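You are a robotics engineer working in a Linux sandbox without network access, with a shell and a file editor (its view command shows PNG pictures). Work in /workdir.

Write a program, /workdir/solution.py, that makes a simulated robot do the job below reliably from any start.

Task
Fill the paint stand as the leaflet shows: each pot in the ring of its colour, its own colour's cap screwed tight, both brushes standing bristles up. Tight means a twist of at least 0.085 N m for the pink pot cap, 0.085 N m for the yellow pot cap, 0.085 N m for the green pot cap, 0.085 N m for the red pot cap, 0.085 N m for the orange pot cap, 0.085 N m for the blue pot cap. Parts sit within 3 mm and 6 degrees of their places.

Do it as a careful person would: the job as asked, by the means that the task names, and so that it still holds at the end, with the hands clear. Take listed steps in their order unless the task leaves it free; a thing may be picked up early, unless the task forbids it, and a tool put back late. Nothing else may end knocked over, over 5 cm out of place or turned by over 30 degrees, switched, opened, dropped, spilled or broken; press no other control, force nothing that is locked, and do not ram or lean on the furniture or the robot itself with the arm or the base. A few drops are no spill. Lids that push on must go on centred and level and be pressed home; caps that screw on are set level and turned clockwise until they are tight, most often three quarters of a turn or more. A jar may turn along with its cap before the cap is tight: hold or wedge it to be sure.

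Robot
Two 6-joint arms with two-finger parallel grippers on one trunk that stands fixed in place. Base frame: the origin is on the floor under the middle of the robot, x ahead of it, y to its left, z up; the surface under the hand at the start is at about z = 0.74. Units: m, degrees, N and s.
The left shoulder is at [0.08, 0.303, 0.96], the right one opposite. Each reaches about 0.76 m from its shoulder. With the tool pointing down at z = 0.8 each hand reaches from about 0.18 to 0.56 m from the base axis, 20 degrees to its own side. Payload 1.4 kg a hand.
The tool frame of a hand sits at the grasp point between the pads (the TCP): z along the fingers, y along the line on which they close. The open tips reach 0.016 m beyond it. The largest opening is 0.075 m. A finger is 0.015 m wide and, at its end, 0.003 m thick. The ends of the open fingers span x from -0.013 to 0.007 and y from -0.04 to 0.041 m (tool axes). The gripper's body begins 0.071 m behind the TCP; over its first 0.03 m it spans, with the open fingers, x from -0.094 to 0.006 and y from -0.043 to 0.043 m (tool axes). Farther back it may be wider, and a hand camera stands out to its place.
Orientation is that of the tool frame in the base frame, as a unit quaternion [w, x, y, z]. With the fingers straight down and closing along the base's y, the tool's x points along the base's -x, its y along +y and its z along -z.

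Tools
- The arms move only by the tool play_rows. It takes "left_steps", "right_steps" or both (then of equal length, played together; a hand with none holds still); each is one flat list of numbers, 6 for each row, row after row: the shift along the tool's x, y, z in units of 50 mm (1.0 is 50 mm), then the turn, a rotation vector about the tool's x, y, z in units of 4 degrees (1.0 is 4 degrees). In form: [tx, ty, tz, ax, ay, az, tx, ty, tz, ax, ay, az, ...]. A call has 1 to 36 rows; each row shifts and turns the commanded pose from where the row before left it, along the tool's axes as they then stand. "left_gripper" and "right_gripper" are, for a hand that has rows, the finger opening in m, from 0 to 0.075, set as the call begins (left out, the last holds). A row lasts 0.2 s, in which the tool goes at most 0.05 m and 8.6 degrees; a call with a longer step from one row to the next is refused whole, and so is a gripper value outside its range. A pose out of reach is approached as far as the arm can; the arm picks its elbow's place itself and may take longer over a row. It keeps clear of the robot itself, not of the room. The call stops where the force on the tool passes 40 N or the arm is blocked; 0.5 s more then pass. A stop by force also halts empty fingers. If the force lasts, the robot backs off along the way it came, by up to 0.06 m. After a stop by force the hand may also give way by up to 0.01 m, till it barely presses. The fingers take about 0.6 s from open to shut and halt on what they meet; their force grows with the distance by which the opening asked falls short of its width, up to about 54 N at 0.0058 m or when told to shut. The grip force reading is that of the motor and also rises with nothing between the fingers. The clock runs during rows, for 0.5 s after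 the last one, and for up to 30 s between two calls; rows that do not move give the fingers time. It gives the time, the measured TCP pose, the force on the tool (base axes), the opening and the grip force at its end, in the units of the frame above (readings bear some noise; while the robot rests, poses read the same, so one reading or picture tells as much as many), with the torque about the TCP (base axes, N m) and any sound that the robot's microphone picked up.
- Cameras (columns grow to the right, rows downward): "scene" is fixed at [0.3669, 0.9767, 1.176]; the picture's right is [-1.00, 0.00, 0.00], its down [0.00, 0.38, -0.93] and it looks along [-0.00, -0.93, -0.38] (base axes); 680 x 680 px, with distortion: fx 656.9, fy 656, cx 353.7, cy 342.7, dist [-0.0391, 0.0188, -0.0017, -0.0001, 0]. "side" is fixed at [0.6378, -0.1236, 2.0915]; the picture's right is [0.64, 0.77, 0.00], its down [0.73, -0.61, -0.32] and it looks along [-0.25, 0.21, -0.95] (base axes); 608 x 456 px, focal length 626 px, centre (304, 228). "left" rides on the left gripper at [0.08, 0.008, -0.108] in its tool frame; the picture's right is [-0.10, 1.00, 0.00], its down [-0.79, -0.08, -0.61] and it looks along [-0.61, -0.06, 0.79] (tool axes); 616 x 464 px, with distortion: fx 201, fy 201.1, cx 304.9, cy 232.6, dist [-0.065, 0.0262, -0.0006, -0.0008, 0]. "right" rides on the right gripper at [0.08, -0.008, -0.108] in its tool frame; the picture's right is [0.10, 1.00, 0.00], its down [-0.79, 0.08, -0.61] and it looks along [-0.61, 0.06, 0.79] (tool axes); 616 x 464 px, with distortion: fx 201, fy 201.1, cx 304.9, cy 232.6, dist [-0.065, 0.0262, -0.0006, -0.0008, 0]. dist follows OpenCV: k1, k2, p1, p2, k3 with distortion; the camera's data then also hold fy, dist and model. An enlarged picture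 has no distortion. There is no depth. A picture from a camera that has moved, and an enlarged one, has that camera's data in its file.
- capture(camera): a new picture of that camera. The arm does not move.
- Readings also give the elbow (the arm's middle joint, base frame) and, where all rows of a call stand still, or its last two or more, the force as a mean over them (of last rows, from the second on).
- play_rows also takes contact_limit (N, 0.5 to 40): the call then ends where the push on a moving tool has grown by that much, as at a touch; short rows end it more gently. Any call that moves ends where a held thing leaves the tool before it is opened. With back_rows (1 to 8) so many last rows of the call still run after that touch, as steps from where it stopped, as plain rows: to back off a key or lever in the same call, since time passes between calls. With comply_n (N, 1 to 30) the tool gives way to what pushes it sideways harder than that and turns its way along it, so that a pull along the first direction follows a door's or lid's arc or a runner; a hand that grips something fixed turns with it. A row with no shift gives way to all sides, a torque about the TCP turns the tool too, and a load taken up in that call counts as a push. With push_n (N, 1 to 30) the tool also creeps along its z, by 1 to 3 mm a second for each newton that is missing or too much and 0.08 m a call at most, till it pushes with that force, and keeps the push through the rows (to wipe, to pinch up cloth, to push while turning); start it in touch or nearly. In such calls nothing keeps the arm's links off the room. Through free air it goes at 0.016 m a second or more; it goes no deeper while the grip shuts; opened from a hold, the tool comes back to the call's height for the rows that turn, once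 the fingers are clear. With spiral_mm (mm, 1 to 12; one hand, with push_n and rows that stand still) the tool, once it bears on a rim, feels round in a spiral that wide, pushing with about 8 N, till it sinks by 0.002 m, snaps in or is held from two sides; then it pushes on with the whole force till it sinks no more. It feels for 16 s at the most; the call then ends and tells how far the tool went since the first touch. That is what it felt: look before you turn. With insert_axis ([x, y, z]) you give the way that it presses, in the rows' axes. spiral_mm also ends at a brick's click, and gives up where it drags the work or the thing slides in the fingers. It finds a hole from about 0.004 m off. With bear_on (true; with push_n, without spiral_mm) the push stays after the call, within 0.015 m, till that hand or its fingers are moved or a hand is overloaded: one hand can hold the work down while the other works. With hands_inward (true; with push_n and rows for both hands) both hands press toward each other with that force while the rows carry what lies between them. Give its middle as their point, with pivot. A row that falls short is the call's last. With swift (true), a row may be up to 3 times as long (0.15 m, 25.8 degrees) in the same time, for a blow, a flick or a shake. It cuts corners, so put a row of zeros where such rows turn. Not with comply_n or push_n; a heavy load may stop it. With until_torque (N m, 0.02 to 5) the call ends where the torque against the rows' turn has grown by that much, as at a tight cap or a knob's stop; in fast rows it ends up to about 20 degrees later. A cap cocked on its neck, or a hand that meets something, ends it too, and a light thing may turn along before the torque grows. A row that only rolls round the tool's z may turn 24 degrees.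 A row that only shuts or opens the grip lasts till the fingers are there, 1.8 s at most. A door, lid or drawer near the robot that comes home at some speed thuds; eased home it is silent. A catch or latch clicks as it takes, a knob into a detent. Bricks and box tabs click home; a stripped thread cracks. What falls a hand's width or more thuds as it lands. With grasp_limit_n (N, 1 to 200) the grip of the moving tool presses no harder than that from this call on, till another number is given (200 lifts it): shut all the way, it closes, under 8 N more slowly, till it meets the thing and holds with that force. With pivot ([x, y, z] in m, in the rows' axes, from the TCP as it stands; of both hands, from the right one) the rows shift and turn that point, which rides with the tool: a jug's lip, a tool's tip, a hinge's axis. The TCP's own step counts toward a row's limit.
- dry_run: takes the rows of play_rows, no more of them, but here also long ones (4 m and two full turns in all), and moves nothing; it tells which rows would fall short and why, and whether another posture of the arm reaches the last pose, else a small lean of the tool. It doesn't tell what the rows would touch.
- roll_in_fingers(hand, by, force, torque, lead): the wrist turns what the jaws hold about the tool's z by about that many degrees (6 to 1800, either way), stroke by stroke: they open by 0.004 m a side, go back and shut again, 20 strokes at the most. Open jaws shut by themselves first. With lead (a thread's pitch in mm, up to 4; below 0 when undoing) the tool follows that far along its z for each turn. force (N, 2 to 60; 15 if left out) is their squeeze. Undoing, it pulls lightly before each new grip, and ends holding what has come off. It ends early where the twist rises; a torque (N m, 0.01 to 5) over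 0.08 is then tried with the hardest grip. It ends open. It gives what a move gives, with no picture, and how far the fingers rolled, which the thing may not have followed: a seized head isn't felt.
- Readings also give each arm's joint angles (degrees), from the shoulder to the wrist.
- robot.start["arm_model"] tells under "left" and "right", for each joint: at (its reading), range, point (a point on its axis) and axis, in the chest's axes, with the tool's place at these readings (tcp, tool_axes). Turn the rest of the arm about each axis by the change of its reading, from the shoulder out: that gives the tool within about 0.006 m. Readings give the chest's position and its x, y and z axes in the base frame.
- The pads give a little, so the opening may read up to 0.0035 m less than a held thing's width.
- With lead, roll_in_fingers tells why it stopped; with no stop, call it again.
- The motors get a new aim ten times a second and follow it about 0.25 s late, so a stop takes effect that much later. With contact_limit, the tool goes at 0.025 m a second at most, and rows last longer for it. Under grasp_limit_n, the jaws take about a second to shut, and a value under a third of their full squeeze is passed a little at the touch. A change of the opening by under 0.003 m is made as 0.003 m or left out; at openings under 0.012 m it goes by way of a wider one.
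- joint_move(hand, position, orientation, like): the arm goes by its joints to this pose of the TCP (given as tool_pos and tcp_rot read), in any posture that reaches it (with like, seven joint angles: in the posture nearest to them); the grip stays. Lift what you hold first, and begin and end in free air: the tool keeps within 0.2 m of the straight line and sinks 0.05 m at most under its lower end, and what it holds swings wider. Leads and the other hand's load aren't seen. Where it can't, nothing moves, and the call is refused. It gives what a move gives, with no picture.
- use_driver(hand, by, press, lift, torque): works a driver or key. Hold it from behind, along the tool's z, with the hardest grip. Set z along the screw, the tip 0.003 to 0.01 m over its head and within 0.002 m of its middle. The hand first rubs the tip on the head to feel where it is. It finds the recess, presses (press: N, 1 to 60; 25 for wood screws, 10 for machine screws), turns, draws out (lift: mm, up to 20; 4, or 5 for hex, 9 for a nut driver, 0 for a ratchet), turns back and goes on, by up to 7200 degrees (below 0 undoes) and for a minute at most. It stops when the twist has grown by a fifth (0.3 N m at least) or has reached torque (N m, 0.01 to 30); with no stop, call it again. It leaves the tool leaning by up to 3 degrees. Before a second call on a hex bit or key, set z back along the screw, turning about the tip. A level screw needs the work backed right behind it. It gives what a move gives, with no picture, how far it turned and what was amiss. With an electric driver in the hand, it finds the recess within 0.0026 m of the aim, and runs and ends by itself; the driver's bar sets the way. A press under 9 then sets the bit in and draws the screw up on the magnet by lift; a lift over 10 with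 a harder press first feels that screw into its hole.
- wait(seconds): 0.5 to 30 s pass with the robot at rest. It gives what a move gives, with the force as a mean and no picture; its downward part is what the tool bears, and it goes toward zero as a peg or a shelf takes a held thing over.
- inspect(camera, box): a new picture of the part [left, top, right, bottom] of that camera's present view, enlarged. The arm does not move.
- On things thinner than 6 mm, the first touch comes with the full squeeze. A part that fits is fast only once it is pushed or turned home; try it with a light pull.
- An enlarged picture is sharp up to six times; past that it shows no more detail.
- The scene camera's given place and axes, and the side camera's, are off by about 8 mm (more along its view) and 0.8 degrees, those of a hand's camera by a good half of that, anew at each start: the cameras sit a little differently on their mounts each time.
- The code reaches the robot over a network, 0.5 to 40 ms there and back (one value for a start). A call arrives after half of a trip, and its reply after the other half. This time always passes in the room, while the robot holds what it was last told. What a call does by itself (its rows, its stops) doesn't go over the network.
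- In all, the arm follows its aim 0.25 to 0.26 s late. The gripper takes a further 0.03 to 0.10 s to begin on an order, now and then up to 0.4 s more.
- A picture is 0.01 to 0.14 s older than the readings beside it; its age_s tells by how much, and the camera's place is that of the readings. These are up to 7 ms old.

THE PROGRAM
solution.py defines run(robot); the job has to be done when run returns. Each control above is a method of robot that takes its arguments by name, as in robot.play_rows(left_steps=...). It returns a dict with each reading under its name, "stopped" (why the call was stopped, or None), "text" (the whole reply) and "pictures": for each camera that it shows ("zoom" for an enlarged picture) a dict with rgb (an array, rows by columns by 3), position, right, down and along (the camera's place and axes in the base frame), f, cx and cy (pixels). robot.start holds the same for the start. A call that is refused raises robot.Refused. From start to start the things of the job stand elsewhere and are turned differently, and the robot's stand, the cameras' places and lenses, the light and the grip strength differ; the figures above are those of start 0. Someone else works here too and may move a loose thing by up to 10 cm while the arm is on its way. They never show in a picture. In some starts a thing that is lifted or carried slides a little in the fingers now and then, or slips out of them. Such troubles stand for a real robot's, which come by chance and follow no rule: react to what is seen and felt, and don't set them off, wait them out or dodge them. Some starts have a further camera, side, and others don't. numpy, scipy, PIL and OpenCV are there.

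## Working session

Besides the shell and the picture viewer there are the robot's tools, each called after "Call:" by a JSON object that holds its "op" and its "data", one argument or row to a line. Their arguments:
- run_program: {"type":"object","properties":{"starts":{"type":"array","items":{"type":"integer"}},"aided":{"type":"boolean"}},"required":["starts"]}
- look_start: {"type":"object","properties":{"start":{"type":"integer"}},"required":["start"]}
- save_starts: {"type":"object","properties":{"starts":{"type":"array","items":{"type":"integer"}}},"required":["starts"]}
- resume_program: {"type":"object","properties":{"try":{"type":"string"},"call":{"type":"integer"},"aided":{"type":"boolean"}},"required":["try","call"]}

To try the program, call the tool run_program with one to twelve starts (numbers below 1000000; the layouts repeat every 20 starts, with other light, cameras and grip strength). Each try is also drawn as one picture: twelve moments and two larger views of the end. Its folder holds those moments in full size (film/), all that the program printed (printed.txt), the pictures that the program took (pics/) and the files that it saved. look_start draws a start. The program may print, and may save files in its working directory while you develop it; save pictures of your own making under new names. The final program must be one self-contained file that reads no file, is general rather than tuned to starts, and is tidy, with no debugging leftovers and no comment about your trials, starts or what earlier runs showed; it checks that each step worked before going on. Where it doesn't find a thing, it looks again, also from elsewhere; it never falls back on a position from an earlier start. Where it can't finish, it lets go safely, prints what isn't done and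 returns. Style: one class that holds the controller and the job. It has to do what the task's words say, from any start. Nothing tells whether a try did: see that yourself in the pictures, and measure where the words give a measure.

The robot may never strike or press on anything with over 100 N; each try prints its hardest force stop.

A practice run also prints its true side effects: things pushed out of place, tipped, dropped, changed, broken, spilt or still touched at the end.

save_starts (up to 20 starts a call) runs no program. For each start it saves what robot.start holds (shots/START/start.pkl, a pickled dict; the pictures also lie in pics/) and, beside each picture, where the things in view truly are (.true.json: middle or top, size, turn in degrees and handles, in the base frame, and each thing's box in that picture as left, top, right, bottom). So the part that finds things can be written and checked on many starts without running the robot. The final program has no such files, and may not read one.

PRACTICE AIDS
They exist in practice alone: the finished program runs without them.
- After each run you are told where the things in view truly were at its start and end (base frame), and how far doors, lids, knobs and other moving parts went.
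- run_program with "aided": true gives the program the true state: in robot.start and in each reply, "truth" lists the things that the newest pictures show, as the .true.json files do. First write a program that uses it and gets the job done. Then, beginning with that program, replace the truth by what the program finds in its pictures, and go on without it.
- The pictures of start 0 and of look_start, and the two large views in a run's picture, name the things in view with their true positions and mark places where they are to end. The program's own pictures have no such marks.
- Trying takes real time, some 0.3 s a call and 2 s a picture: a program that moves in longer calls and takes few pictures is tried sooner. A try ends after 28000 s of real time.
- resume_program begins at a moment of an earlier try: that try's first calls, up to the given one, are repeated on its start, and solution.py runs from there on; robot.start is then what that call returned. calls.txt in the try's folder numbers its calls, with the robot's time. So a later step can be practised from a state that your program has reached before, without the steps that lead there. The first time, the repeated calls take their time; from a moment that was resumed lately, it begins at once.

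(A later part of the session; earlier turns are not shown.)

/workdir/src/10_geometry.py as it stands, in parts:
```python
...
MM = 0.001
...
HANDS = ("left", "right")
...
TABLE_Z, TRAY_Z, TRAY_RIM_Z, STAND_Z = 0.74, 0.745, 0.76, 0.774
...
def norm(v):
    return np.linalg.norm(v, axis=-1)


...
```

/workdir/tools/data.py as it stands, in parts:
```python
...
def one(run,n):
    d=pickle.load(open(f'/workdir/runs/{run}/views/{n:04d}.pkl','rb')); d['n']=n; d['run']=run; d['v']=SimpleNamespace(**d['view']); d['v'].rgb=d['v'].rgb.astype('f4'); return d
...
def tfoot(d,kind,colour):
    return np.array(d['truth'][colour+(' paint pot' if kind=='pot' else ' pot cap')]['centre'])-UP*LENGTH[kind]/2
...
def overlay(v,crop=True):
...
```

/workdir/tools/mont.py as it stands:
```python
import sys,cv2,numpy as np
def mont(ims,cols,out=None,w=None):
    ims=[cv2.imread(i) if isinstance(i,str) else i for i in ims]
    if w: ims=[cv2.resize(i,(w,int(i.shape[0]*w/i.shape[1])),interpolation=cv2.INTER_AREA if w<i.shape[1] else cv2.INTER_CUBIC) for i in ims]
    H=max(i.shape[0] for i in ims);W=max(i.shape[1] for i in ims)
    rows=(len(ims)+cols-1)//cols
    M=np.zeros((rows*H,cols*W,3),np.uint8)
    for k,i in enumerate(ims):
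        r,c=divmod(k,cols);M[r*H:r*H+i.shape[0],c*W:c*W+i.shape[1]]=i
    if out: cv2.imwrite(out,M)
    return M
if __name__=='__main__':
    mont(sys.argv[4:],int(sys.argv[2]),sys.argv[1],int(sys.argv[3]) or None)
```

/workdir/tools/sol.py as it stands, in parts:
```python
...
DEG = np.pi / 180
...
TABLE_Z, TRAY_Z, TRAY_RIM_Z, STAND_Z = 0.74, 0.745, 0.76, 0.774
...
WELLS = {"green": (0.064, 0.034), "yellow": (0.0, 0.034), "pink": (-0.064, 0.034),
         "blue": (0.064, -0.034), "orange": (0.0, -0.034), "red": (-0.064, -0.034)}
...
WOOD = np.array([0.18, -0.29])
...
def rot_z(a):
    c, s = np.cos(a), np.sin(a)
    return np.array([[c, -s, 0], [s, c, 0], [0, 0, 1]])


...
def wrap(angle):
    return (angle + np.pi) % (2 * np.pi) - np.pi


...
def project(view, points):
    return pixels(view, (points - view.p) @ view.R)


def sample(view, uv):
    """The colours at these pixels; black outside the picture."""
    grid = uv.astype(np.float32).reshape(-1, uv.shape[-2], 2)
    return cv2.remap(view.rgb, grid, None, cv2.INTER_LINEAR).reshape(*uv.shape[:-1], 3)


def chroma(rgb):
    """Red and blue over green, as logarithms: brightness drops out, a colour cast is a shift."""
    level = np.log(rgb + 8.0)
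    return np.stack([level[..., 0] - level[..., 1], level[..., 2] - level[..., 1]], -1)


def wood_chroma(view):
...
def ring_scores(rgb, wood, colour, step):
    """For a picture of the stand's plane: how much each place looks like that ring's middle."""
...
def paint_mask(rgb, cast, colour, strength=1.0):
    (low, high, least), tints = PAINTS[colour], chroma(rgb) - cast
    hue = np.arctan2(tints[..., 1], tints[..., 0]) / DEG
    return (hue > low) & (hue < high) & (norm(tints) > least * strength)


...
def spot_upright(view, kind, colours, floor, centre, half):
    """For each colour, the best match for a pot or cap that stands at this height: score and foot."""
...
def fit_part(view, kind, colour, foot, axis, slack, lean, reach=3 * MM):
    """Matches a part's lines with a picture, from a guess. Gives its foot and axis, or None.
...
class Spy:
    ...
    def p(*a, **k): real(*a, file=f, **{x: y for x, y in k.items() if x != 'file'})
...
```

```bash
cd /workdir && cat tools/dev.py tools/build.sh exp/e8.py exp/e9.py tools/res.sh tools/log.sh tools/ov.py tools/vw.py tools/data.py
```

```text
# ---- dev harness
import pickle, os, time, sys
np.set_printoptions(precision=4, suppress=True, linewidth=170)
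class Spy:
    def __init__(s, robot):
        s.r = robot; s.start = robot.start; s.Refused = robot.Refused; s.n = 0; s.truth = {}; s.log = []
        s.note(robot.start)
    def note(s, r):
        for t in r.get('truth') or []:
            n = t['name']
            if 'brush' in n: n = 'brush%d' % sum(1 for u in r['truth'][:r['truth'].index(t)] if 'brush' in u['name'])
            s.truth[n] = t
    def __getattr__(s, k):
        def f(**a):
            r = getattr(s.r, k)(**a)
            if k != 'dry_run': s.n += 1
            s.note(r); s.log.append((s.n, k, a, {x: y for x, y in r.items() if x != 'pictures'}))
            if r.get('stopped'): print('STOP', s.n, k, r['stopped'])
            if k == 'play_rows':
                extra = [l for l in r['text'].split('\n') if l.split(':')[0] not in r or 'sound' in l or 'heard' in l]
                if extra: print('NOTE', s.n, extra)
            return r
        return f
def keep(job, name):
    os.makedirs('/workdir/ck', exist_ok=True)
    d = {k: v for k, v in job.__dict__.items() if k not in ('robot',) and not callable(v)}
    pickle.dump((d, job.robot.n, job.robot.truth), open(f'ck_{name}.pkl', 'wb')); print('CHECKPOINT', name, job.robot.n)
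def restore(robot, path, cls=None):
    job = object.__new__(cls or PaintStandJob); d, n, truth = pickle.load(open(path, 'rb'))
    job.__dict__.update(d); job.robot = Spy(robot); job.robot.n = n; job.robot.truth = {**truth, **job.robot.truth}; return job
def record(job):
    look = job.look; os.makedirs('views', exist_ok=True)
    def f(hand, *a, **k):
        v = look(hand, *a, **k); d = dict(v.__dict__); d['rgb'] = d['rgb'].astype('u1')
        fr = sys._getframe(1)
        pickle.dump(dict(view=d, hand=hand, pose=job.pose(hand), stand=job.stand(), width=job.now[hand + '_width'], by=fr.f_code.co_name, args=(lambda L: (L['part'].kind, L['part'].colour, L['foot'], L['axis'], np.array(L['slack']) * MM, L['lean']))(fr.f_locals) if fr.f_code.co_name == 'measure' else None, tag=getattr(job, 'tag', None), truth=dict(job.robot.truth)), open('views/%04d.pkl' % job.robot.n, 'wb'))
        v.n = job.robot.n
        return v
    job.look = f
def show(job, hand, *names):
    r = job.now; p, R = job.pose(hand)
    print(job.robot.n, 'p', p, 'F', r.get(hand + '_mean force', r[hand + '_contact_force']), 'T', r[hand + '_torque'], 'w', r[hand + '_width'], r[hand + '_finger_force'], *[(job.robot.truth[n]['centre'], job.robot.truth[n]['yaw'], job.robot.truth[n]['tilt']) for n in names])
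def quiet():
    import builtins
    f = open('log.txt', 'w', buffering=1); real = builtins.print
    def p(*a, **k): real(*a, file=f, **{x: y for x, y in k.items() if x != 'file'})
    builtins.print = p
    return real
def tname(part): return part.colour + (' paint pot' if part.kind == 'pot' else ' pot cap')
def true_part(j, part):
    T = j.robot.truth
    if part.kind == 'brush':
        b = T['brush%d' % (part is j.parts[13])]; ax = facing((b['yaw'] + 90) * DEG); return np.array(b['centre']) - ax * .068, ax
    return np.array(T[tname(part)]['centre']) - UP * LENGTH[part.kind] / 2, UP
def _dbg(j, hand, cap):
    T = j.robot.truth
    if not T: return ''
    j.robot.capture(camera=hand); c, p = T[cap.colour + ' pot cap'], T[cap.colour + ' paint pot']
    return 'rel %d pot %d' % ((c['yaw'] - p['yaw'] + 180) % 360 - 180, p['yaw']), c['centre'], c['tilt'], p['tilt']
PaintStandJob.dbg = _dbg
def tell(j, part):
    T = j.robot.truth
    if not T: return
    st = T['paint stand']; f, ax = true_part(j, part); t = T[tname(part)] if part.kind != 'brush' else None
    print('TRUE', part.name, np.round(((f - st['centre']) @ rot_z(st['yaw'] * DEG) - [0, 0, .017] - part.home) / MM, 1) if t else [(b['centre'], b['tilt']) for b in (T['brush0'], T.get('brush1', T['brush0']))], t and t['tilt'], 'seen', None if part.spot is None else np.round((part.spot - part.home) / MM, 1))
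def _setback(j, e):
    j.troubles = getattr(j, 'troubles', []) + [(j.robot.n, str(e))]
    if len(j.troubles) > getattr(j, 'patience', 6): raise KeyboardInterrupt
PaintStandJob.on_setback = _setback
def rest_of_job(j, say, upto=14):
    try:
        for k, part in enumerate(j.parts[:upto]):
            if part.done: continue
            keep(j, str(k)); j.tag = part.name; print('=====', part.name)
            if not j.complete(part): break
            tell(j, part)
        for h in HANDS: j.park(h)
    except KeyboardInterrupt: pass
    say('DONE', sum(p.done for p in j.parts), getattr(j, 'troubles', ''))
#!/bin/sh
# build.sh [exp.py]: dev build; without argument the final build
cd /workdir
if [ -n "$1" ]; then cat src/[0-8]*.py tools/dev.py "$1" > solution.py
else cat src/[0-9]*.py | grep -v '#DBG' > solution.py; fi
cat src/[0-8]*.py tools/dev.py > tools/sol.py
python3 -m py_compile solution.py
def run(robot):
    say = quiet(); j = PaintStandJob(Spy(robot)); record(j)
    j.prepare(); rest_of_job(j, say)
def run(robot):
    say = quiet(); j = PaintStandJob(Spy(robot)); record(j)
    j.prepare(); keep(j, 'ready')
    for h in HANDS: j.park(h)
    say('err', [None if p.foot is None else int(min(norm(p.foot - true_part(j, q)[0]) for q in j.parts if q.name == p.name) * 1e3) for p in j.parts])
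#!/bin/sh
# res.sh RUN K [UPTO] [PATIENCE]: build a resume from checkpoint K and tell its call number
cd /workdir; (cat exp/r.py; echo "CK='/workdir/runs/$1/ck_$2.pkl'; UPTO=${3:-14}; PATIENCE=${4:-3}") > /tmp/r.py; tools/build.sh /tmp/r.py; grep "CHECKPOINT $2 " runs/$1/log.txt
#!/bin/sh
# log.sh RUN FROM_PATTERN [N]: condensed log
sed -n "/$2/,\$p" /workdir/runs/$1/log.txt | sed "s/array//g; s/np.float64//g; s/[(),']//g; s/  */ /g; s/\[ /[/g; s/ \]/]/g; s/MEASURE/M/; s/purple //g" | sed 's/\(LEARN.*\) \[[^[]*$/\1/' | cut -c1-170 | head -${3:-60}
from data import *
# ov.py RUN n... : overlays of the measure calls
r=sys.argv[1]; ims=[]
for n in sys.argv[2:]:
    d=one(r,int(n)); v=d['v']; a=d['args']
    f=fit_part(v,*a) or fit_part(v,*a,10*MM); im=overlay(v); cv2.putText(im,n+(' ok' if f else ' FAIL'),(5,20),0,.6,(255,255,255),2); ims.append(im)
mont(ims,4,'/workdir/v/a.png',300)
import sys,pickle,glob,cv2
sys.path.insert(0,'/workdir/tools')
from mont import mont
# vw.py RUN cols width n n n...
run=sys.argv[1];ims=[]
for n in sys.argv[4:]:
    d=pickle.load(open(f'/workdir/runs/{run}/views/{int(n):04d}.pkl','rb'));im=d['view']['rgb'][...,::-1].copy()
    cv2.putText(im,n,(5,30),0,1,(255,255,255),2);ims.append(im)
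mont(ims,int(sys.argv[2]),'/workdir/v/a.png',int(sys.argv[3]) or None)
import sys,glob; sys.path.insert(0,'/workdir/tools')
from sol import *
from mont import mont
def views(run):
    out=[]
    for f in sorted(glob.glob(f'/workdir/runs/{run}/views/*.pkl')):
        d=pickle.load(open(f,'rb')); d['n']=int(f[-8:-4]); d['run']=run; d['v']=SimpleNamespace(**d['view']); d['v'].rgb=d['v'].rgb.astype('f4'); out.append(d)
    return out
def one(run,n):
    d=pickle.load(open(f'/workdir/runs/{run}/views/{n:04d}.pkl','rb')); d['n']=n; d['run']=run; d['v']=SimpleNamespace(**d['view']); d['v'].rgb=d['v'].rgb.astype('f4'); return d
RUNS=['029_start1','030_start8','030_start9','030_start13','030_start16','030_start22']
def bgr(v): return np.clip(v.rgb,0,255).astype('u1')[...,::-1].copy()
def tfoot(d,kind,colour):
    return np.array(d['truth'][colour+(' paint pot' if kind=='pot' else ' pot cap')]['centre'])-UP*LENGTH[kind]/2
def load_run(r):
    V=views(r)
    if V[0]['view'].get('cast') is None:
        W={h:wood_chroma([d for d in V if d['hand']==h and d['tag']=='survey'][0]['v'])-WOOD for h in HANDS}
        for d in V: d['v'].cast=W[d['hand']]
    return V
def overlay(v,crop=True):
    im=(255*(bgr(v)/255)**.7).astype('u1')
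    if hasattr(v,'dbg'):
        rows,uv,n,off,sh,good,seen,m=v.dbg
        for u,nn,o,g in zip(uv,n,off,good):
            if np.isnan(o): cv2.circle(im,tuple(int(round(x)) for x in u),2,(255,0,0),-1)
            else: cv2.circle(im,tuple(int(round(x)) for x in u+o*nn),2,(0,255,0) if g else (0,0,255),-1)
        if crop:
            c=(uv.min(0)+uv.max(0))/2; h=np.ptp(uv,axis=0).max()/2+20
            im=cv2.warpAffine(im,np.array([[150/h,0,150-c[0]*150/h],[0,150/h,150-c[1]*150/h]]),(300,300))
    return im
```

```bash
cd /workdir && tools/log.sh 036_start5 STAND 70; python3 tools/vw.py 036_start5 2 500 115 148
```

```text
STAND left 0.96640813 [0.605 -0.13 2.7925]
STAND left 1.155908 [0.5875 -0.13 2.7925]
STAND left 0.71573627 [0.57 -0.1875 0.0698]
STAND left 0.7497254 [0.66 0.38 5.3058]
STAND left 1.3436741 [0.5875 -0.1325 2.7925]
STAND left 1.4257729 [0.575 -0.115 2.7925]
STAND left 0.443309 [0.5725 0.265 3.8397]
STAND left 0.9107512 [0.55 -0.1 2.7925]
STAND right 0.59355146 [0.68 0.365 5.7945]
STAND right 2.5826404 [0.58 -0.085 2.7925]
STAND right 2.1697092 [0.5725 -0.085 2.7925]
STAND right 1.0668944 [0.5725 -0.0875 2.7227]
STAND right 3.2486167 [0.58 -0.085 2.7925]
SIGHT 46 LEARN right 1 [1.41 0.07 -1.24] [3.6 -3.3 5.6] 0.9
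SIGHT 48 LEARN right 1 [0.15 -0.49 -0.1] [-4.3 -0.6 0.7] 10.4
SIGHT 50 LEARN right 1 [0.65 -0.33 -0.72] [1.7 -0.2 0.1] 6.8
SIGHT 52 LEARN right 1 [0.09 -0.27 -0.17] [-1.6 0.4 2.2] 3.3
SIGHT 54 LEARN right 1 [0.2 0.13 -0.26] [0.7 -1.7 -0.1] 7.2
SIGHT 56 LEARN right 1 [-0.15 -0.37 0.11] [-2.9 1. -0.4] 10.0
SIGHT 59 LEARN left 1 [1.96 2.05 2.35] [5.1 -9.7 1.] 5.6
SIGHT 61 LEARN left 1 [-0.97 -0.17 0.08] [0.4 0.1 -0.9] 4.6
SIGHT 63 LEARN left 1 [0.35 -0.03 0.17] [1. 0.3 1.3] 3.6
SIGHT 65 LEARN left 1 [0.14 -0.03 0.23] [2.9 -1.8 -0.2] 14.6
SIGHT 67 LEARN left 1 [-0.11 0.02 0.04] [-2.9 -0.8 0.1] 10.9
NOTICE 69 left []
NOTICE 70 left []
NOTICE 71 left []
NOTICE 73 left [yellow pot pink pot orange pot]
NOTICE 74 left []
NOTICE 75 left [yellow pot orange pot red pot]
NOTICE 77 left [orange pot]
NOTICE 78 left [green pot yellow pot pink pot blue pot orange pot red pot]
NOTICE 81 right []
NOTICE 82 right []
NOTICE 83 right []
NOTICE 85 right [orange cap red cap]
NOTICE 86 right []
NOTICE 87 right [yellow cap orange cap red cap]
NOTICE 89 right []
NOTICE 90 right []
NOTICE 91 right [green cap blue cap]
NOTICE 93 right []
NOTICE 94 right []
NOTICE 95 right [red cap]
NOTICE 97 right [yellow cap]
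NOTICE 98 right []
NOTICE 99 right [yellow cap]
NOTICE 101 right []
NOTICE 102 right [orange pot]
NOTICE 103 right []
NOTICE 105 right []
NOTICE 106 right [green cap yellow cap orange cap red cap]
NOTICE 107 right []
NOTICE 109 right []
NOTICE 110 right []
NOTICE 111 right []
CHECKPOINT 0 111
===== green pot
ROUTE green pot 3.3 left 0.024 35 -11 []
NOTICE 115 left []
NOTICE 116 left [pink pot orange pot red pot]
Setback: the green pot is not where it was
NOTICE 118 left [yellow pot]
NOTICE 119 left []
NOTICE 120 left [yellow pot]
NOTICE 122 left [yellow pot pink pot orange pot]
NOTICE 123 left []
NOTICE 124 left [yellow pot orange pot red pot]
NOTICE 126 left [orange pot]
NOTICE 127 left [green pot yellow pot pink pot blue pot orange pot red pot]
```

View /workdir/v/a.png

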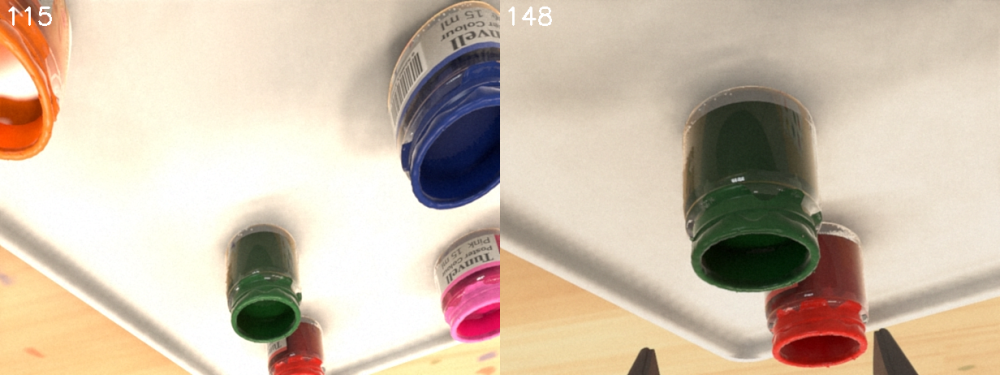

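```bash
cd /workdir && cat > tools/t10.py <<'E'
from data import *
d=one('036_start5',148); v=d['v']; print(v.rgb.shape, v.cast, d['by'], d['args'])
s=v.rgb.shape[1]/500
for name,(x,y) in dict(inside=(255,255),inside2=(255,275),rim=(255,287),rimnear=(255,220),body=(230,140),red=(320,315),redrim=(320,362),tray=(120,200),neck=(255,205)).items():
    c=v.rgb[int(y*s)-2:int(y*s)+3,int(x*s)-2:int(x*s)+3].mean((0,1)); t=chroma(c)-v.cast
    print(name,c.round(),t.round(2),round(np.degrees(np.arctan2(t[1],t[0]))),round(norm(t),2))
f=fit_part(v,*d['args']); print(f); im1=overlay(v)
f=fit_part(v,*d['args'],10*MM); print(f); im2=overlay(v)
print(tfoot(d,'pot','green'))
m=paint_mask(v.rgb,v.cast,'green').astype('u1')*255
d2=one('036_start5',115); v2=d2['v']
m2=paint_mask(v2.rgb,v2.cast,'green',1.5).astype('u1')*255
mont([im1,im2,cv2.cvtColor(m,8),cv2.cvtColor(m2,8)],4,'/workdir/v/a.png',300)
print(spot_upright(v2,'pot',['green'],TRAY_Z,tfoot(d2,'pot','green'),0.075))
E
python3 tools/t10.py; tools/log.sh 036_start5 "===== green" 70 | tail -45
```

```text
(462, 616, 3) [-0.1049  0.2024] measure ('pot', 'green', array([0.5574, 0.2123, 0.7401]), array([0., 0., 1.]), array([0.01 , 0.01 , 0.006]), 0.03490658503988659)
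inside [ 5. 18.  4.] [-0.59 -0.98] -121 1.14
inside2 [ 7. 30.  7.] [-0.8  -1.11] -126 1.37
rim [31. 48. 26.] [-0.28 -0.71] -111 0.76
rimnear [50. 71. 45.] [-0.21 -0.61] -109 0.65
body [33. 45. 30.] [-0.14 -0.53] -105 0.55
red [152.  30.  21.] [ 1.55 -0.45] -16 1.61
redrim [128.  15.   9.] [ 1.87 -0.49] -15 1.94
tray [232. 219. 200.] [ 0.16 -0.29] -61 0.33
neck [42. 66. 38.] [-0.28 -0.68] -113 0.73
None
None
[0.553 0.209 0.745]
{'green': (np.float64(0.6871908379758808), array([0.5505, 0.2153, 0.745 ]))}
ROUTE green pot 3.3 left 0.024 35 -10 []
NOTICE 145 left [green pot]
M 146 green pot 10 10 6 [7. -2.1 -4.9] 1.6
M 148 green pot 10 10 6 None
M 148 green pot 10 10 6 None
Setback: the green pot is not seen well
ROUTE green pot 3.3 left 0.024 35 -10 []
NOTICE 151 left []
NOTICE 152 left [pink pot orange pot red pot]
Setback: the green pot is not where it was
NOTICE 154 left [yellow pot]
NOTICE 155 left []
NOTICE 156 left [yellow pot]
NOTICE 158 left [yellow pot pink pot orange pot]
NOTICE 159 left []
NOTICE 160 left [yellow pot orange pot red pot]
NOTICE 162 left [orange pot]
NOTICE 163 left [green pot yellow pot pink pot blue pot orange pot red pot]
ROUTE green pot 3.3 left 0.024 35 -10 []
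NOTICE 166 left []
NOTICE 167 left [pink pot orange pot red pot]
Setback: the green pot is not where it was
NOTICE 169 left [yellow pot]
NOTICE 170 left []
NOTICE 171 left [yellow pot]
NOTICE 173 left [yellow pot pink pot orange pot]
NOTICE 174 left []
NOTICE 175 left [yellow pot orange pot red pot]
NOTICE 177 left [orange pot]
NOTICE 178 left [green pot yellow pot pink pot blue pot orange pot red pot]
ROUTE green pot 3.3 left 0.024 35 -11 []
NOTICE 181 left []
NOTICE 182 left [pink pot orange pot red pot]
Setback: the green pot is not where it was
NOTICE 184 left [yellow pot]
NOTICE 185 left []
NOTICE 186 left [yellow pot]
NOTICE 188 left [yellow pot pink pot orange pot]
NOTICE 189 left []
NOTICE 190 left [yellow pot orange pot red pot]
NOTICE 192 left [orange pot]
NOTICE 193 left [green pot yellow pot pink pot blue pot orange pot red pot]
ROUTE green pot 3.3 left 0.024 35 -10 []
NOTICE 196 left [green pot]
M 197 green pot 10 10 6 None
```

View /workdir/v/a.png

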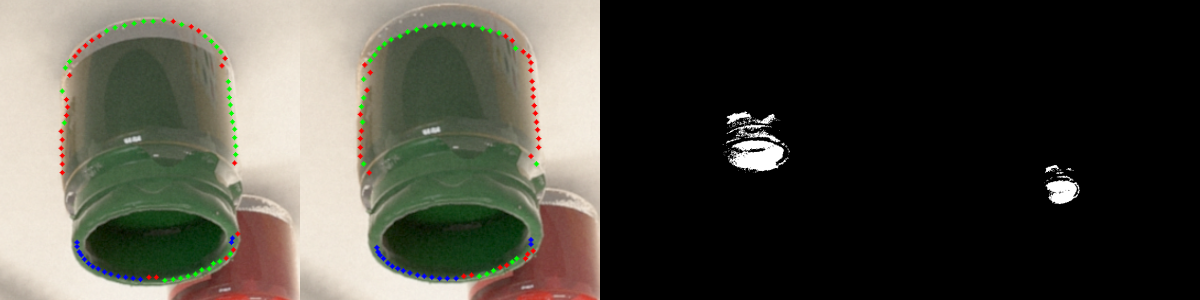

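```bash
cd /workdir && cat > tools/t11.py <<'E'
from data import *
import os
runs=[os.path.basename(os.path.dirname(p)) for p in sorted(glob.glob('/workdir/runs/03*/views'))]+['029_start1']
for r in runs:
    fs=sorted(glob.glob(f'/workdir/runs/{r}/views/*.pkl'))[:70]
    V=[one(r,int(f[-8:-4])) for f in fs]
    for h in HANDS:
        T=[];W=[];L=[];c=None
        for d in V:
            if d['hand']!=h: continue
            v=d['v']; c=getattr(v,'cast',None)
            rgb=v.rgb[::4,::4].reshape(-1,3); ok=(rgb.max(1)<245)&(rgb.min(1)>90); t=chroma(rgb[ok])
            n=t[norm(t)<0.17]
            if len(n)>3000: T.append(np.median(n,0))
            w=t[norm(t-[.2,-.33])<0.15]
            if len(w)>3000: W.append(np.median(w,0)); L.append(np.median(rgb[:,1]))
        if T and W: print(r,h,'cast',None if c is None else c.round(2),'tray',np.median(T,0).round(2),np.std(T,0).round(2),len(T),'wood',np.median(W,0).round(2),np.std(W,0).round(2),'lvl',np.percentile(L,[10,50,90]).round())
E
python3 tools/t11.py; python3 tools/mont.py v/a.png 5 240 shots/{5,11,0,1,7}/pics/000_left.png shots/{5,11,0,1,7}/pics/000_right.png
```

```text
030_start13 left cast None tray [ 0.03 -0.06] [0.   0.01] 24 wood [ 0.18 -0.29] [0.01 0.01] lvl [113. 130. 145.]
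030_start13 right cast None tray [ 0.01 -0.05] [0. 0.] 31 wood [ 0.17 -0.28] [0.01 0.01] lvl [143. 155. 169.]
030_start16 left cast None tray [ 0.03 -0.09] [0.   0.01] 20 wood [ 0.19 -0.33] [0.01 0.01] lvl [121. 143. 159.]
030_start16 right cast None tray [ 0.05 -0.06] [0.   0.01] 26 wood [ 0.2  -0.29] [0.   0.01] lvl [117. 136. 146.]
030_start22 left cast None tray [ 0.01 -0.01] [0.01 0.01] 24 wood [ 0.17 -0.23] [0.01 0.01] lvl [158. 178. 194.]
030_start22 right cast None tray [-0.07  0.02] [0.04 0.05] 33 wood [ 0.11 -0.24] [0. 0.] lvl [135. 142. 146.]
030_start8 left cast None tray [ 0.06 -0.08] [0.   0.01] 19 wood [ 0.21 -0.31] [0.   0.01] lvl [132. 150. 166.]
030_start8 right cast None tray [ 0.06 -0.08] [0. 0.] 26 wood [ 0.22 -0.32] [0.01 0.01] lvl [110. 126. 141.]
030_start9 left cast None tray [ 0.03 -0.03] [0.01 0.01] 24 wood [ 0.18 -0.26] [0.   0.01] lvl [149. 172. 184.]
030_start9 right cast None tray [ 0.01 -0.  ] [0.01 0.01] 30 wood [ 0.17 -0.23] [0.01 0.02] lvl [135. 155. 168.]
031_start0 left cast [ 0.01 -0.01] tray [ 0.04 -0.08] [0. 0.] 25 wood [ 0.19 -0.3 ] [0.01 0.01] lvl [105. 142. 164.]
031_start0 right cast [-0.   -0.01] tray [ 0.04 -0.12] [0.01 0.03] 6 wood [ 0.17 -0.3 ] [0.   0.01] lvl [146. 156. 166.]
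032_start10 left cast [-0.02  0.06] tray [ 0.04 -0.03] [0.01 0.02] 14 wood [ 0.17 -0.24] [0.01 0.01] lvl [125. 172. 197.]
032_start10 right cast [-0.01  0.05] tray [ 0.07 -0.09] [0.01 0.02] 8 wood [ 0.18 -0.25] [0.01 0.02] lvl [180. 188. 200.]
032_start16 left cast [ 0.01 -0.03] tray [ 0.03 -0.1 ] [0.01 0.01] 15 wood [ 0.19 -0.32] [0.01 0.01] lvl [127. 172. 193.]
032_start16 right cast [0.02 0.  ] tray [ 0.05 -0.06] [0.01 0.02] 20 wood [ 0.2  -0.28] [0.01 0.01] lvl [137. 164. 177.]
032_start21 left cast [-0.04  0.03] tray [ 0.01 -0.07] [0.02 0.03] 32 wood [ 0.14 -0.26] [0.01 0.02] lvl [140. 178. 200.]
032_start21 right cast [-0.13  0.18] tray [ 0.05 -0.09] [0.02 0.04] 13 wood [ 0.16 -0.24] [0.01 0.02] lvl [126. 163. 190.]
033_start0 left cast [ 0.01 -0.01] tray [ 0.04 -0.08] [0. 0.] 25 wood [ 0.19 -0.3 ] [0.01 0.01] lvl [ 98. 139. 165.]
033_start0 right cast [-0.   -0.01] tray [ 0.05 -0.13] [0.01 0.03] 5 wood [ 0.17 -0.29] [0.   0.01] lvl [133. 153. 168.]
034_start0 left cast [ 0.01 -0.01] tray [ 0.04 -0.08] [0. 0.] 25 wood [ 0.19 -0.3 ] [0.01 0.01] lvl [ 99. 138. 165.]
034_start0 right cast [-0.   -0.01] tray [ 0.05 -0.13] [0.01 0.03] 5 wood [ 0.17 -0.29] [0.   0.01] lvl [133. 154. 167.]
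035_start0 right cast [-0.   -0.01] tray [ 0.02 -0.08] [0.   0.01] 20 wood [ 0.18 -0.31] [0.   0.01] lvl [116. 132. 152.]
036_start1 left cast [-0.05  0.12] tray [0.01 0.02] [0.04 0.06] 34 wood [ 0.16 -0.2 ] [0. 0.] lvl [157. 172. 183.]
036_start1 right cast [-0.12  0.17] tray [ 0.05 -0.07] [0.03 0.04] 13 wood [ 0.17 -0.22] [0.01 0.01] lvl [125. 159. 182.]
036_start11 left cast [-0.06  0.18] tray [0.02 0.01] [0.01 0.02] 18 wood [ 0.18 -0.21] [0. 0.] lvl [182. 214. 220.]
036_start11 right cast [-0.03  0.08] tray [ 0.04 -0.06] [0.02 0.03] 11 wood [ 0.16 -0.22] [0.01 0.01] lvl [119. 158. 175.]
036_start5 left cast [-0.1  0.2] tray [ 0.08 -0.1 ] [0.01 0.02] 22 wood [ 0.22 -0.32] [0.01 0.01] lvl [142. 188. 199.]
036_start5 right cast [-0.11  0.18] tray [ 0.07 -0.1 ] [0.01 0.02] 22 wood [ 0.2  -0.29] [0.01 0.01] lvl [162. 199. 206.]
029_start1 right cast None tray [0. 0.] [0.01 0.01] 30 wood [ 0.17 -0.23] [0.01 0.02] lvl [124. 141. 157.]
```

View /workdir/v/a.png

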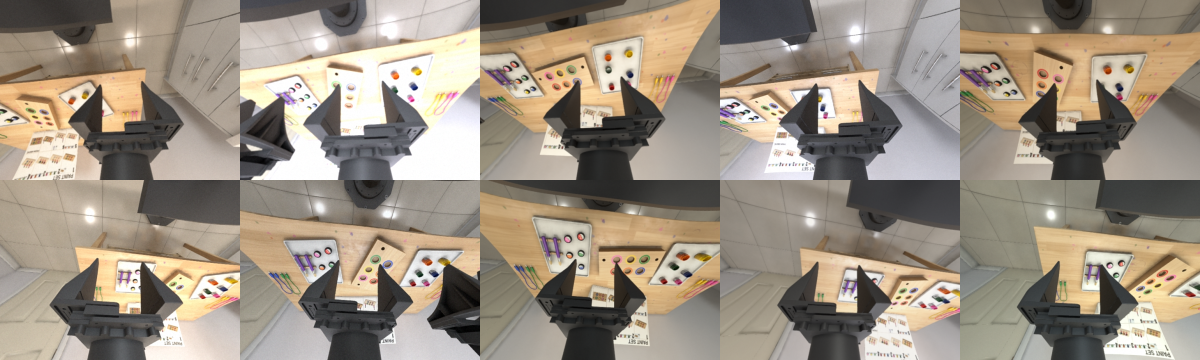

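```bash
cd /workdir && ls runs/036_start5/views | head -24 | tr '\n' ' '; grep STAND runs/036_start11/log.txt; ls runs/036_start11/views | head -24 | tr '\n' ' '; python3 tools/vw.py 036_start5 3 400 23 29 31 39 41 46
```

```text
0004.pkl 0006.pkl 0008.pkl 0010.pkl 0012.pkl 0014.pkl 0016.pkl 0018.pkl 0020.pkl 0022.pkl 0024.pkl 0026.pkl 0028.pkl 0030.pkl 0032.pkl 0034.pkl 0037.pkl 0039.pkl 0041.pkl 0043.pkl 0045.pkl 0046.pkl 0048.pkl 0050.pkl STAND left 0.65694654 [0.4875 0.045  2.8623]
STAND left 1.6855276 [0.5    0.0225 2.8623]
STAND left 1.6688448 [0.4875 0.015  2.8623]
STAND left 0.8354285 [0.49   0.0275 2.8623]
STAND left 0.5880358 [0.5    0.0075 2.8623]
STAND left 1.3187456 [0.4825 0.0075 2.8623]
STAND left 0.3650356 [0.4075 0.3275 0.8378]
STAND left 1.5420991 [0.485  0.0225 2.8623]
STAND right 2.8714058 [0.4575 0.0075 2.7925]
STAND right 3.233011 [0.4675 0.0075 2.7925]
0004.pkl 0006.pkl 0008.pkl 0010.pkl 0012.pkl 0014.pkl 0016.pkl 0018.pkl 0020.pkl 0022.pkl 0024.pkl 0026.pkl 0028.pkl 0030.pkl 0032.pkl 0034.pkl 0037.pkl 0039.pkl 0040.pkl 0042.pkl 0044.pkl 0046.pkl 0048.pkl 0050.pkl Traceback (most recent call last):
  File "/workdir/tools/vw.py", line 7, in <module>
    d=pickle.load(open(f'/workdir/runs/{run}/views/{int(n):04d}.pkl','rb'));im=d['view']['rgb'][...,::-1].copy()
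                  ~~~~^^^^^^^^^^^^^^^^^^^^^^^^^^^^^^^^^^^^^^^^^^^^^^^^^^^^
FileNotFoundError: [Errno 2] No such file or directory: '/workdir/runs/036_start5/views/0023.pkl'
```

```bash
cd /workdir && python3 tools/vw.py 036_start5 3 400 20 22 28 39 45 46
```

```text
(no output)
```

View /workdir/v/a.png

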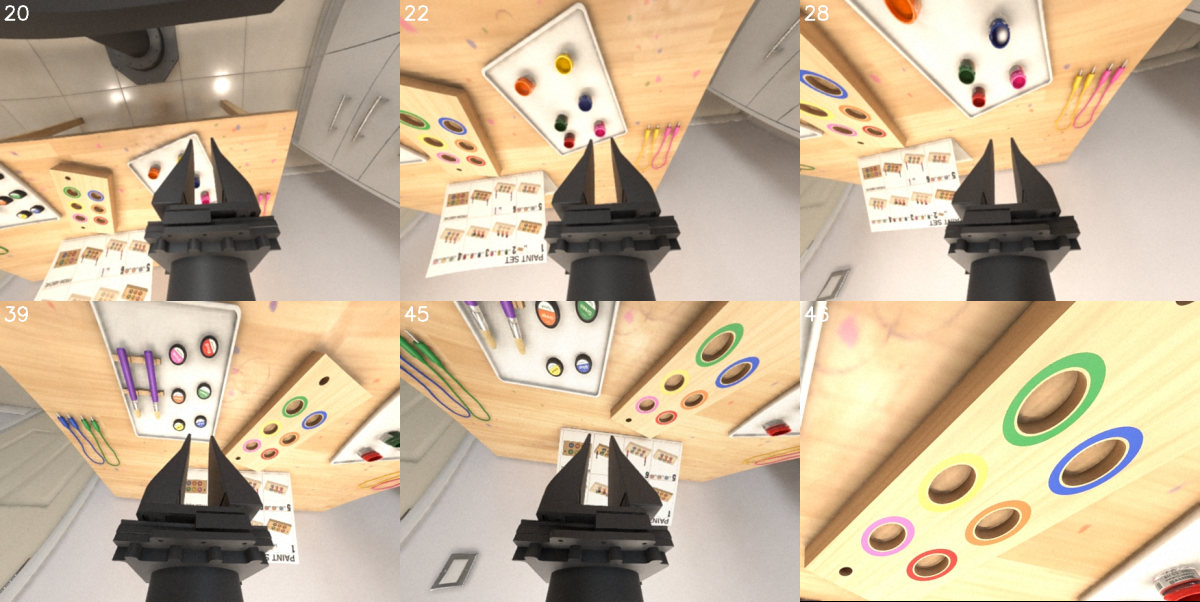

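```bash
cd /workdir && cat > tools/t12.py <<'E'
from data import *
import sol
def wood_of(rgb, guess):
    rgb = rgb[::3, ::3].reshape(-1, 3)
    tints, wood = chroma(rgb[rgb[:, 1] > 60]), guess
    for radius in (0.13, 0.1, 0.07):
        near = tints[norm(tints - wood) < radius]
        if len(near) > 100: wood = np.median(near, 0)
    return wood
def spot(view, dil=5, new=True):
    step = 2.5 * MM
    xs, ys = np.arange(0.15, 0.85, step), np.arange(-0.4, 0.45, step)
    grid = np.stack([*np.meshgrid(xs, ys), np.full((len(ys), len(xs)), STAND_Z)], -1)
    rgb = sample(view, project(view, grid)); wood= wood_of(rgb, WOOD) if new else wood_chroma(view)
    scores = {colour: cv2.dilate(np.maximum(ring_scores(rgb, wood, colour, step), 0), np.ones((dil, dil))) for colour in WELLS}
    best = (0.0, None)
    for turn in np.arange(0, 360, 4) * DEG:
        total = 0
        for colour, well in WELLS.items():
            shift = np.c_[np.eye(2), -rot_z(turn)[:2, :2] @ well / step]
            total = total + cv2.warpAffine(scores[colour], shift, (len(xs), len(ys)))
        total = cv2.GaussianBlur(total, (0, 0), 1.5)
        row, column = np.unravel_index(total.argmax(), total.shape)
        if total[row, column] > best[0]: best = (total[row, column], np.array([xs[column], ys[row], turn]))
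    return best, wood, [round(float(s.max()),2) for s in scores.values()]
for r in ['036_start5','036_start11','036_start1','032_start21','032_start10']:
    for f in sorted(glob.glob(f'/workdir/runs/{r}/views/*.pkl'))[:24]:
        d=one(r,int(f[-8:-4]))
        if d['by']!='find_stand': continue
        st=d['truth']['paint stand']; out=[]
        for a in ((5,False),(5,True),(9,True)):
            (s,p),w,m=spot(d['v'],*a); ok=norm(p[:2]-st['centre'][:2])<.06 and abs(wrap(p[2]-st['yaw']*DEG))<.25
            out.append('%.1f%s'%(s,'' if ok else 'X'))
        print(r,d['n'],out,w.round(2),wood_chroma(d['v']).round(2),m)
E
python3 tools/t12.py
```

```text
036_start5 20 ['1.0', '1.5', '2.5'] [ 0.18 -0.32] [ 0.08 -0.09] [0.61, 0.22, 0.87, 0.73, 0.17, 0.46]
036_start5 22 ['1.2', '1.2', '2.1'] [ 0.18 -0.32] [ 0.23 -0.32] [0.48, 0.27, 0.79, 0.57, 0.13, 0.48]
036_start5 24 ['0.7X', '1.7', '2.0'] [ 0.19 -0.33] [ 0.1  -0.11] [0.81, 0.53, 0.28, 0.87, 0.12, 0.19]
036_start5 26 ['0.7X', '0.7X', '0.7X'] [ 0.21 -0.32] [ 0.1  -0.12] [0.21, 0.54, 0.29, 0.14, 0.15, 0.16]
036_start5 28 ['1.3', '1.1', '1.7'] [ 0.15 -0.32] [ 0.11 -0.14] [0.12, 0.43, 0.69, 0.59, 0.18, 0.56]
036_start5 30 ['1.4', '2.5', '3.0'] [ 0.17 -0.32] [ 0.09 -0.11] [0.79, 0.2, 0.81, 0.84, 0.2, 0.51]
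036_start5 32 ['0.4X', '0.5X', '0.5X'] [ 0.2  -0.32] [ 0.21 -0.31] [0.25, 0.2, 0.16, 0.14, 0.0, 0.14]
036_start5 34 ['0.9', '1.5', '1.7'] [ 0.18 -0.31] [ 0.11 -0.15] [0.64, 0.13, 0.2, 0.6, 0.15, 0.16]
036_start5 37 ['0.6X', '1.5', '1.6'] [ 0.15 -0.28] [ 0.07 -0.11] [0.65, 0.4, 0.25, 0.76, 0.23, 0.19]
036_start5 39 ['2.6', '3.4', '3.8'] [ 0.15 -0.28] [ 0.21 -0.3 ] [0.91, 0.42, 0.98, 0.9, 0.21, 0.87]
036_start5 41 ['2.2', '2.5', '2.7'] [ 0.19 -0.29] [ 0.21 -0.3 ] [0.9, 0.19, 0.32, 0.8, 0.2, 0.69]
036_start5 43 ['1.1', '1.1', '1.1'] [ 0.19 -0.28] [ 0.19 -0.28] [0.15, 0.18, 0.94, 0.15, 0.05, 0.19]
036_start5 45 ['3.2', '3.5', '3.9'] [ 0.16 -0.29] [ 0.19 -0.3 ] [0.91, 0.4, 0.95, 0.88, 0.19, 0.9]
036_start11 20 ['0.7', '0.7', '0.7'] [ 0.15 -0.18] [ 0.14 -0.16] [0.59, 0.12, 0.24, 0.22, 0.13, 0.16]
036_start11 22 ['1.7', '1.7', '1.8'] [ 0.18 -0.21] [ 0.2  -0.23] [0.89, 0.12, 0.17, 0.78, 0.11, 0.12]
036_start11 24 ['1.7', '2.0', '2.2'] [ 0.1  -0.18] [ 0.18 -0.2 ] [0.88, 0.3, 0.29, 0.41, 0.04, 0.35]
036_start11 26 ['0.8', '0.8', '0.9'] [ 0.12 -0.17] [ 0.15 -0.16] [0.46, 0.14, 0.21, 0.17, 0.14, 0.14]
036_start11 28 ['0.6', '0.7', '0.8'] [ 0.2  -0.22] [ 0.22 -0.25] [0.13, 0.15, 0.13, 0.31, 0.0, 0.38]
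036_start11 30 ['1.3', '1.5', '1.7'] [ 0.12 -0.18] [ 0.15 -0.16] [0.9, 0.2, 0.21, 0.28, 0.06, 0.36]
036_start11 32 ['0.4X', '0.4X', '0.4X'] [ 0.18 -0.29] [ 0.14 -0.14] [0.13, 0.18, 0.3, 0.12, 0.15, 0.14]
036_start11 34 ['1.5', '1.6', '1.7'] [ 0.14 -0.18] [ 0.16 -0.17] [0.85, 0.13, 0.02, 0.59, 0.0, 0.23]
036_start11 37 ['2.9', '3.0', '3.3'] [ 0.13 -0.2 ] [ 0.15 -0.21] [0.83, 0.56, 0.64, 0.69, 0.25, 0.51]
036_start11 39 ['3.2', '3.3', '3.6'] [ 0.14 -0.21] [ 0.15 -0.22] [0.43, 0.78, 0.9, 0.18, 0.57, 0.72]
036_start1 20 ['1.7', '1.9', '2.0'] [ 0.13 -0.17] [ 0.15 -0.17] [0.86, 0.22, 0.3, 0.81, 0.15, 0.18]
036_start1 22 ['4.8', '4.9', '5.2'] [ 0.13 -0.17] [ 0.15 -0.17] [0.98, 0.87, 0.98, 0.9, 0.54, 0.98]
032_start10 20 ['2.7', '2.7', '3.0'] [ 0.16 -0.23] [ 0.17 -0.23] [0.68, 0.27, 0.94, 0.35, 0.25, 0.76]
032_start10 22 ['3.3', '3.3', '3.6'] [ 0.16 -0.24] [ 0.17 -0.23] [0.9, 0.33, 0.89, 0.53, 0.21, 0.8]
```

```bash
cd /workdir && tools/log.sh 036_start11 "===== purple" 45 | cut -c1-130; grep -c unseen runs/03[456]*/log.txt; grep -c "SIGHT" runs/03[456]*/log.txt; python3 tools/ov.py 036_start11 622 626 629 634
```

```text
===== brush
ROUTE brush 11.7 right 0.045 85 6 [0.098 0.7853981633974483]
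NOTICE 602 right [brush brush]
M 603 brush 10 10 6 [-1.9 -0.4 0.7] 1.0
M 605 brush 10 10 6 [1.1 0.9 -2.3] 0.5
AT 606 [0.9 -0.4 -2.6]
CLASP 607 brush 0.0133
M 609 brush 3 3 3 [-1.7 -0.2 -1.9] 2.2
MEET 0.03766564026738944 [0.355 0.0006 1.0067] [-0.477 0.3036 0.8248] [1.5934 -1.5494]
M 611 brush 3 3 3 [-0.9 0. 1.9] 1.9
M 614 brush 10 10 6 [1.4 0.4 0.1] 1.1
M 616 brush 10 10 6 [-0.4 0.9 0.7] 0.5
AT 617 [2.3 -1.9 2.3]
CLASP 618 brush 0.0119
M 622 brush 3 3 3 [0.1 0.4 0.4] 0.3
SIGHT 624 LEARN left 0 [0.05 -0.09 0.25] [0.3 0.2 -0.3] 3.4
M 625 brush 3 3 3 [1.2 -1.4 -2.1] 4.1
SIGHT 627 LEARN left 0 [0.1 -0.35 0.24] [-1.5 -0.2 0.4] 9.4
M 628 brush 3 3 3 [-0.1 0.1 -0.3] 1.0
INSERT 629 [0.4 -0.8 13.9]
SEATED 630 [3.9 -6.6 6.]
SIGHT 633 LEARN left 0 [0.1 0.02 0.2] [0.6 -0.7 -0.] 2.0
M 634 brush 2 2 1 None
M 634 brush 2 2 1 None
Setback: the brush does not stand in its place
ROUTE brush 5.0 left 0.098 45 -43 []
NOTICE 637 left [brush]
M 638 brush 10 10 6 None
M 638 brush 10 10 6 None
Setback: the brush is not seen well
Setback: no hand can bring the brush to its place
Setback: no hand can bring the brush to its place
Setback: no hand can bring the brush to its place
Setback: no hand can bring the brush to its place
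Setback: no hand can bring the brush to its place
runs/034_start0/log.txt:0
runs/035_start0/log.txt:0
runs/036_start1/log.txt:0
runs/036_start11/log.txt:0
runs/036_start5/log.txt:0
runs/034_start0/log.txt:0
runs/035_start0/log.txt:0
runs/036_start1/log.txt:85
runs/036_start11/log.txt:78
runs/036_start5/log.txt:11Traceback (most recent call last):
  File "/workdir/tools/ov.py", line 5, in <module>
    d=one(r,int(n)); v=d['v']; a=d['args']
  File "/workdir/tools/data.py", line 10, in one
    d=pickle.load(open(f'/workdir/runs/{run}/views/{n:04d}.pkl','rb')); d['n']=n; d['run']=run; d['v']=SimpleNamespace(**d['view']); d['v'].rgb=d['v'].rgb.astype('f4'); return d
                  ~~~~^^^^^^^^^^^^^^^^^^^^^^^^^^^^^^^^^^^^^^^^^^^^^^^
FileNotFoundError: [Errno 2] No such file or directory: '/workdir/runs/036_start11/views/0626.pkl'
```

```bash
cd /workdir && cat > tools/ov.py <<'E'
from data import *
# ov.py RUN n... : overlays of the measure calls (uncropped with FULL=1)
import os
r=sys.argv[1]; ims=[]; full=os.environ.get('FULL')
for n in sys.argv[2:]:
    d=one(r,int(n)); v=d['v']; a=d['args']
    f=fit_part(v,*a) or fit_part(v,*a,10*MM); im=overlay(v,not full); cv2.putText(im,n+(' ok' if f else ' FAIL'),(5,20),0,.6,(255,0,0),2); ims.append(im)
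mont(ims,3 if full else 4,'/workdir/v/a.png',420 if full else 300)
E
FULL=1 python3 tools/ov.py 036_start11 611 616 622 625 628 634
```

```text
(no output)
```

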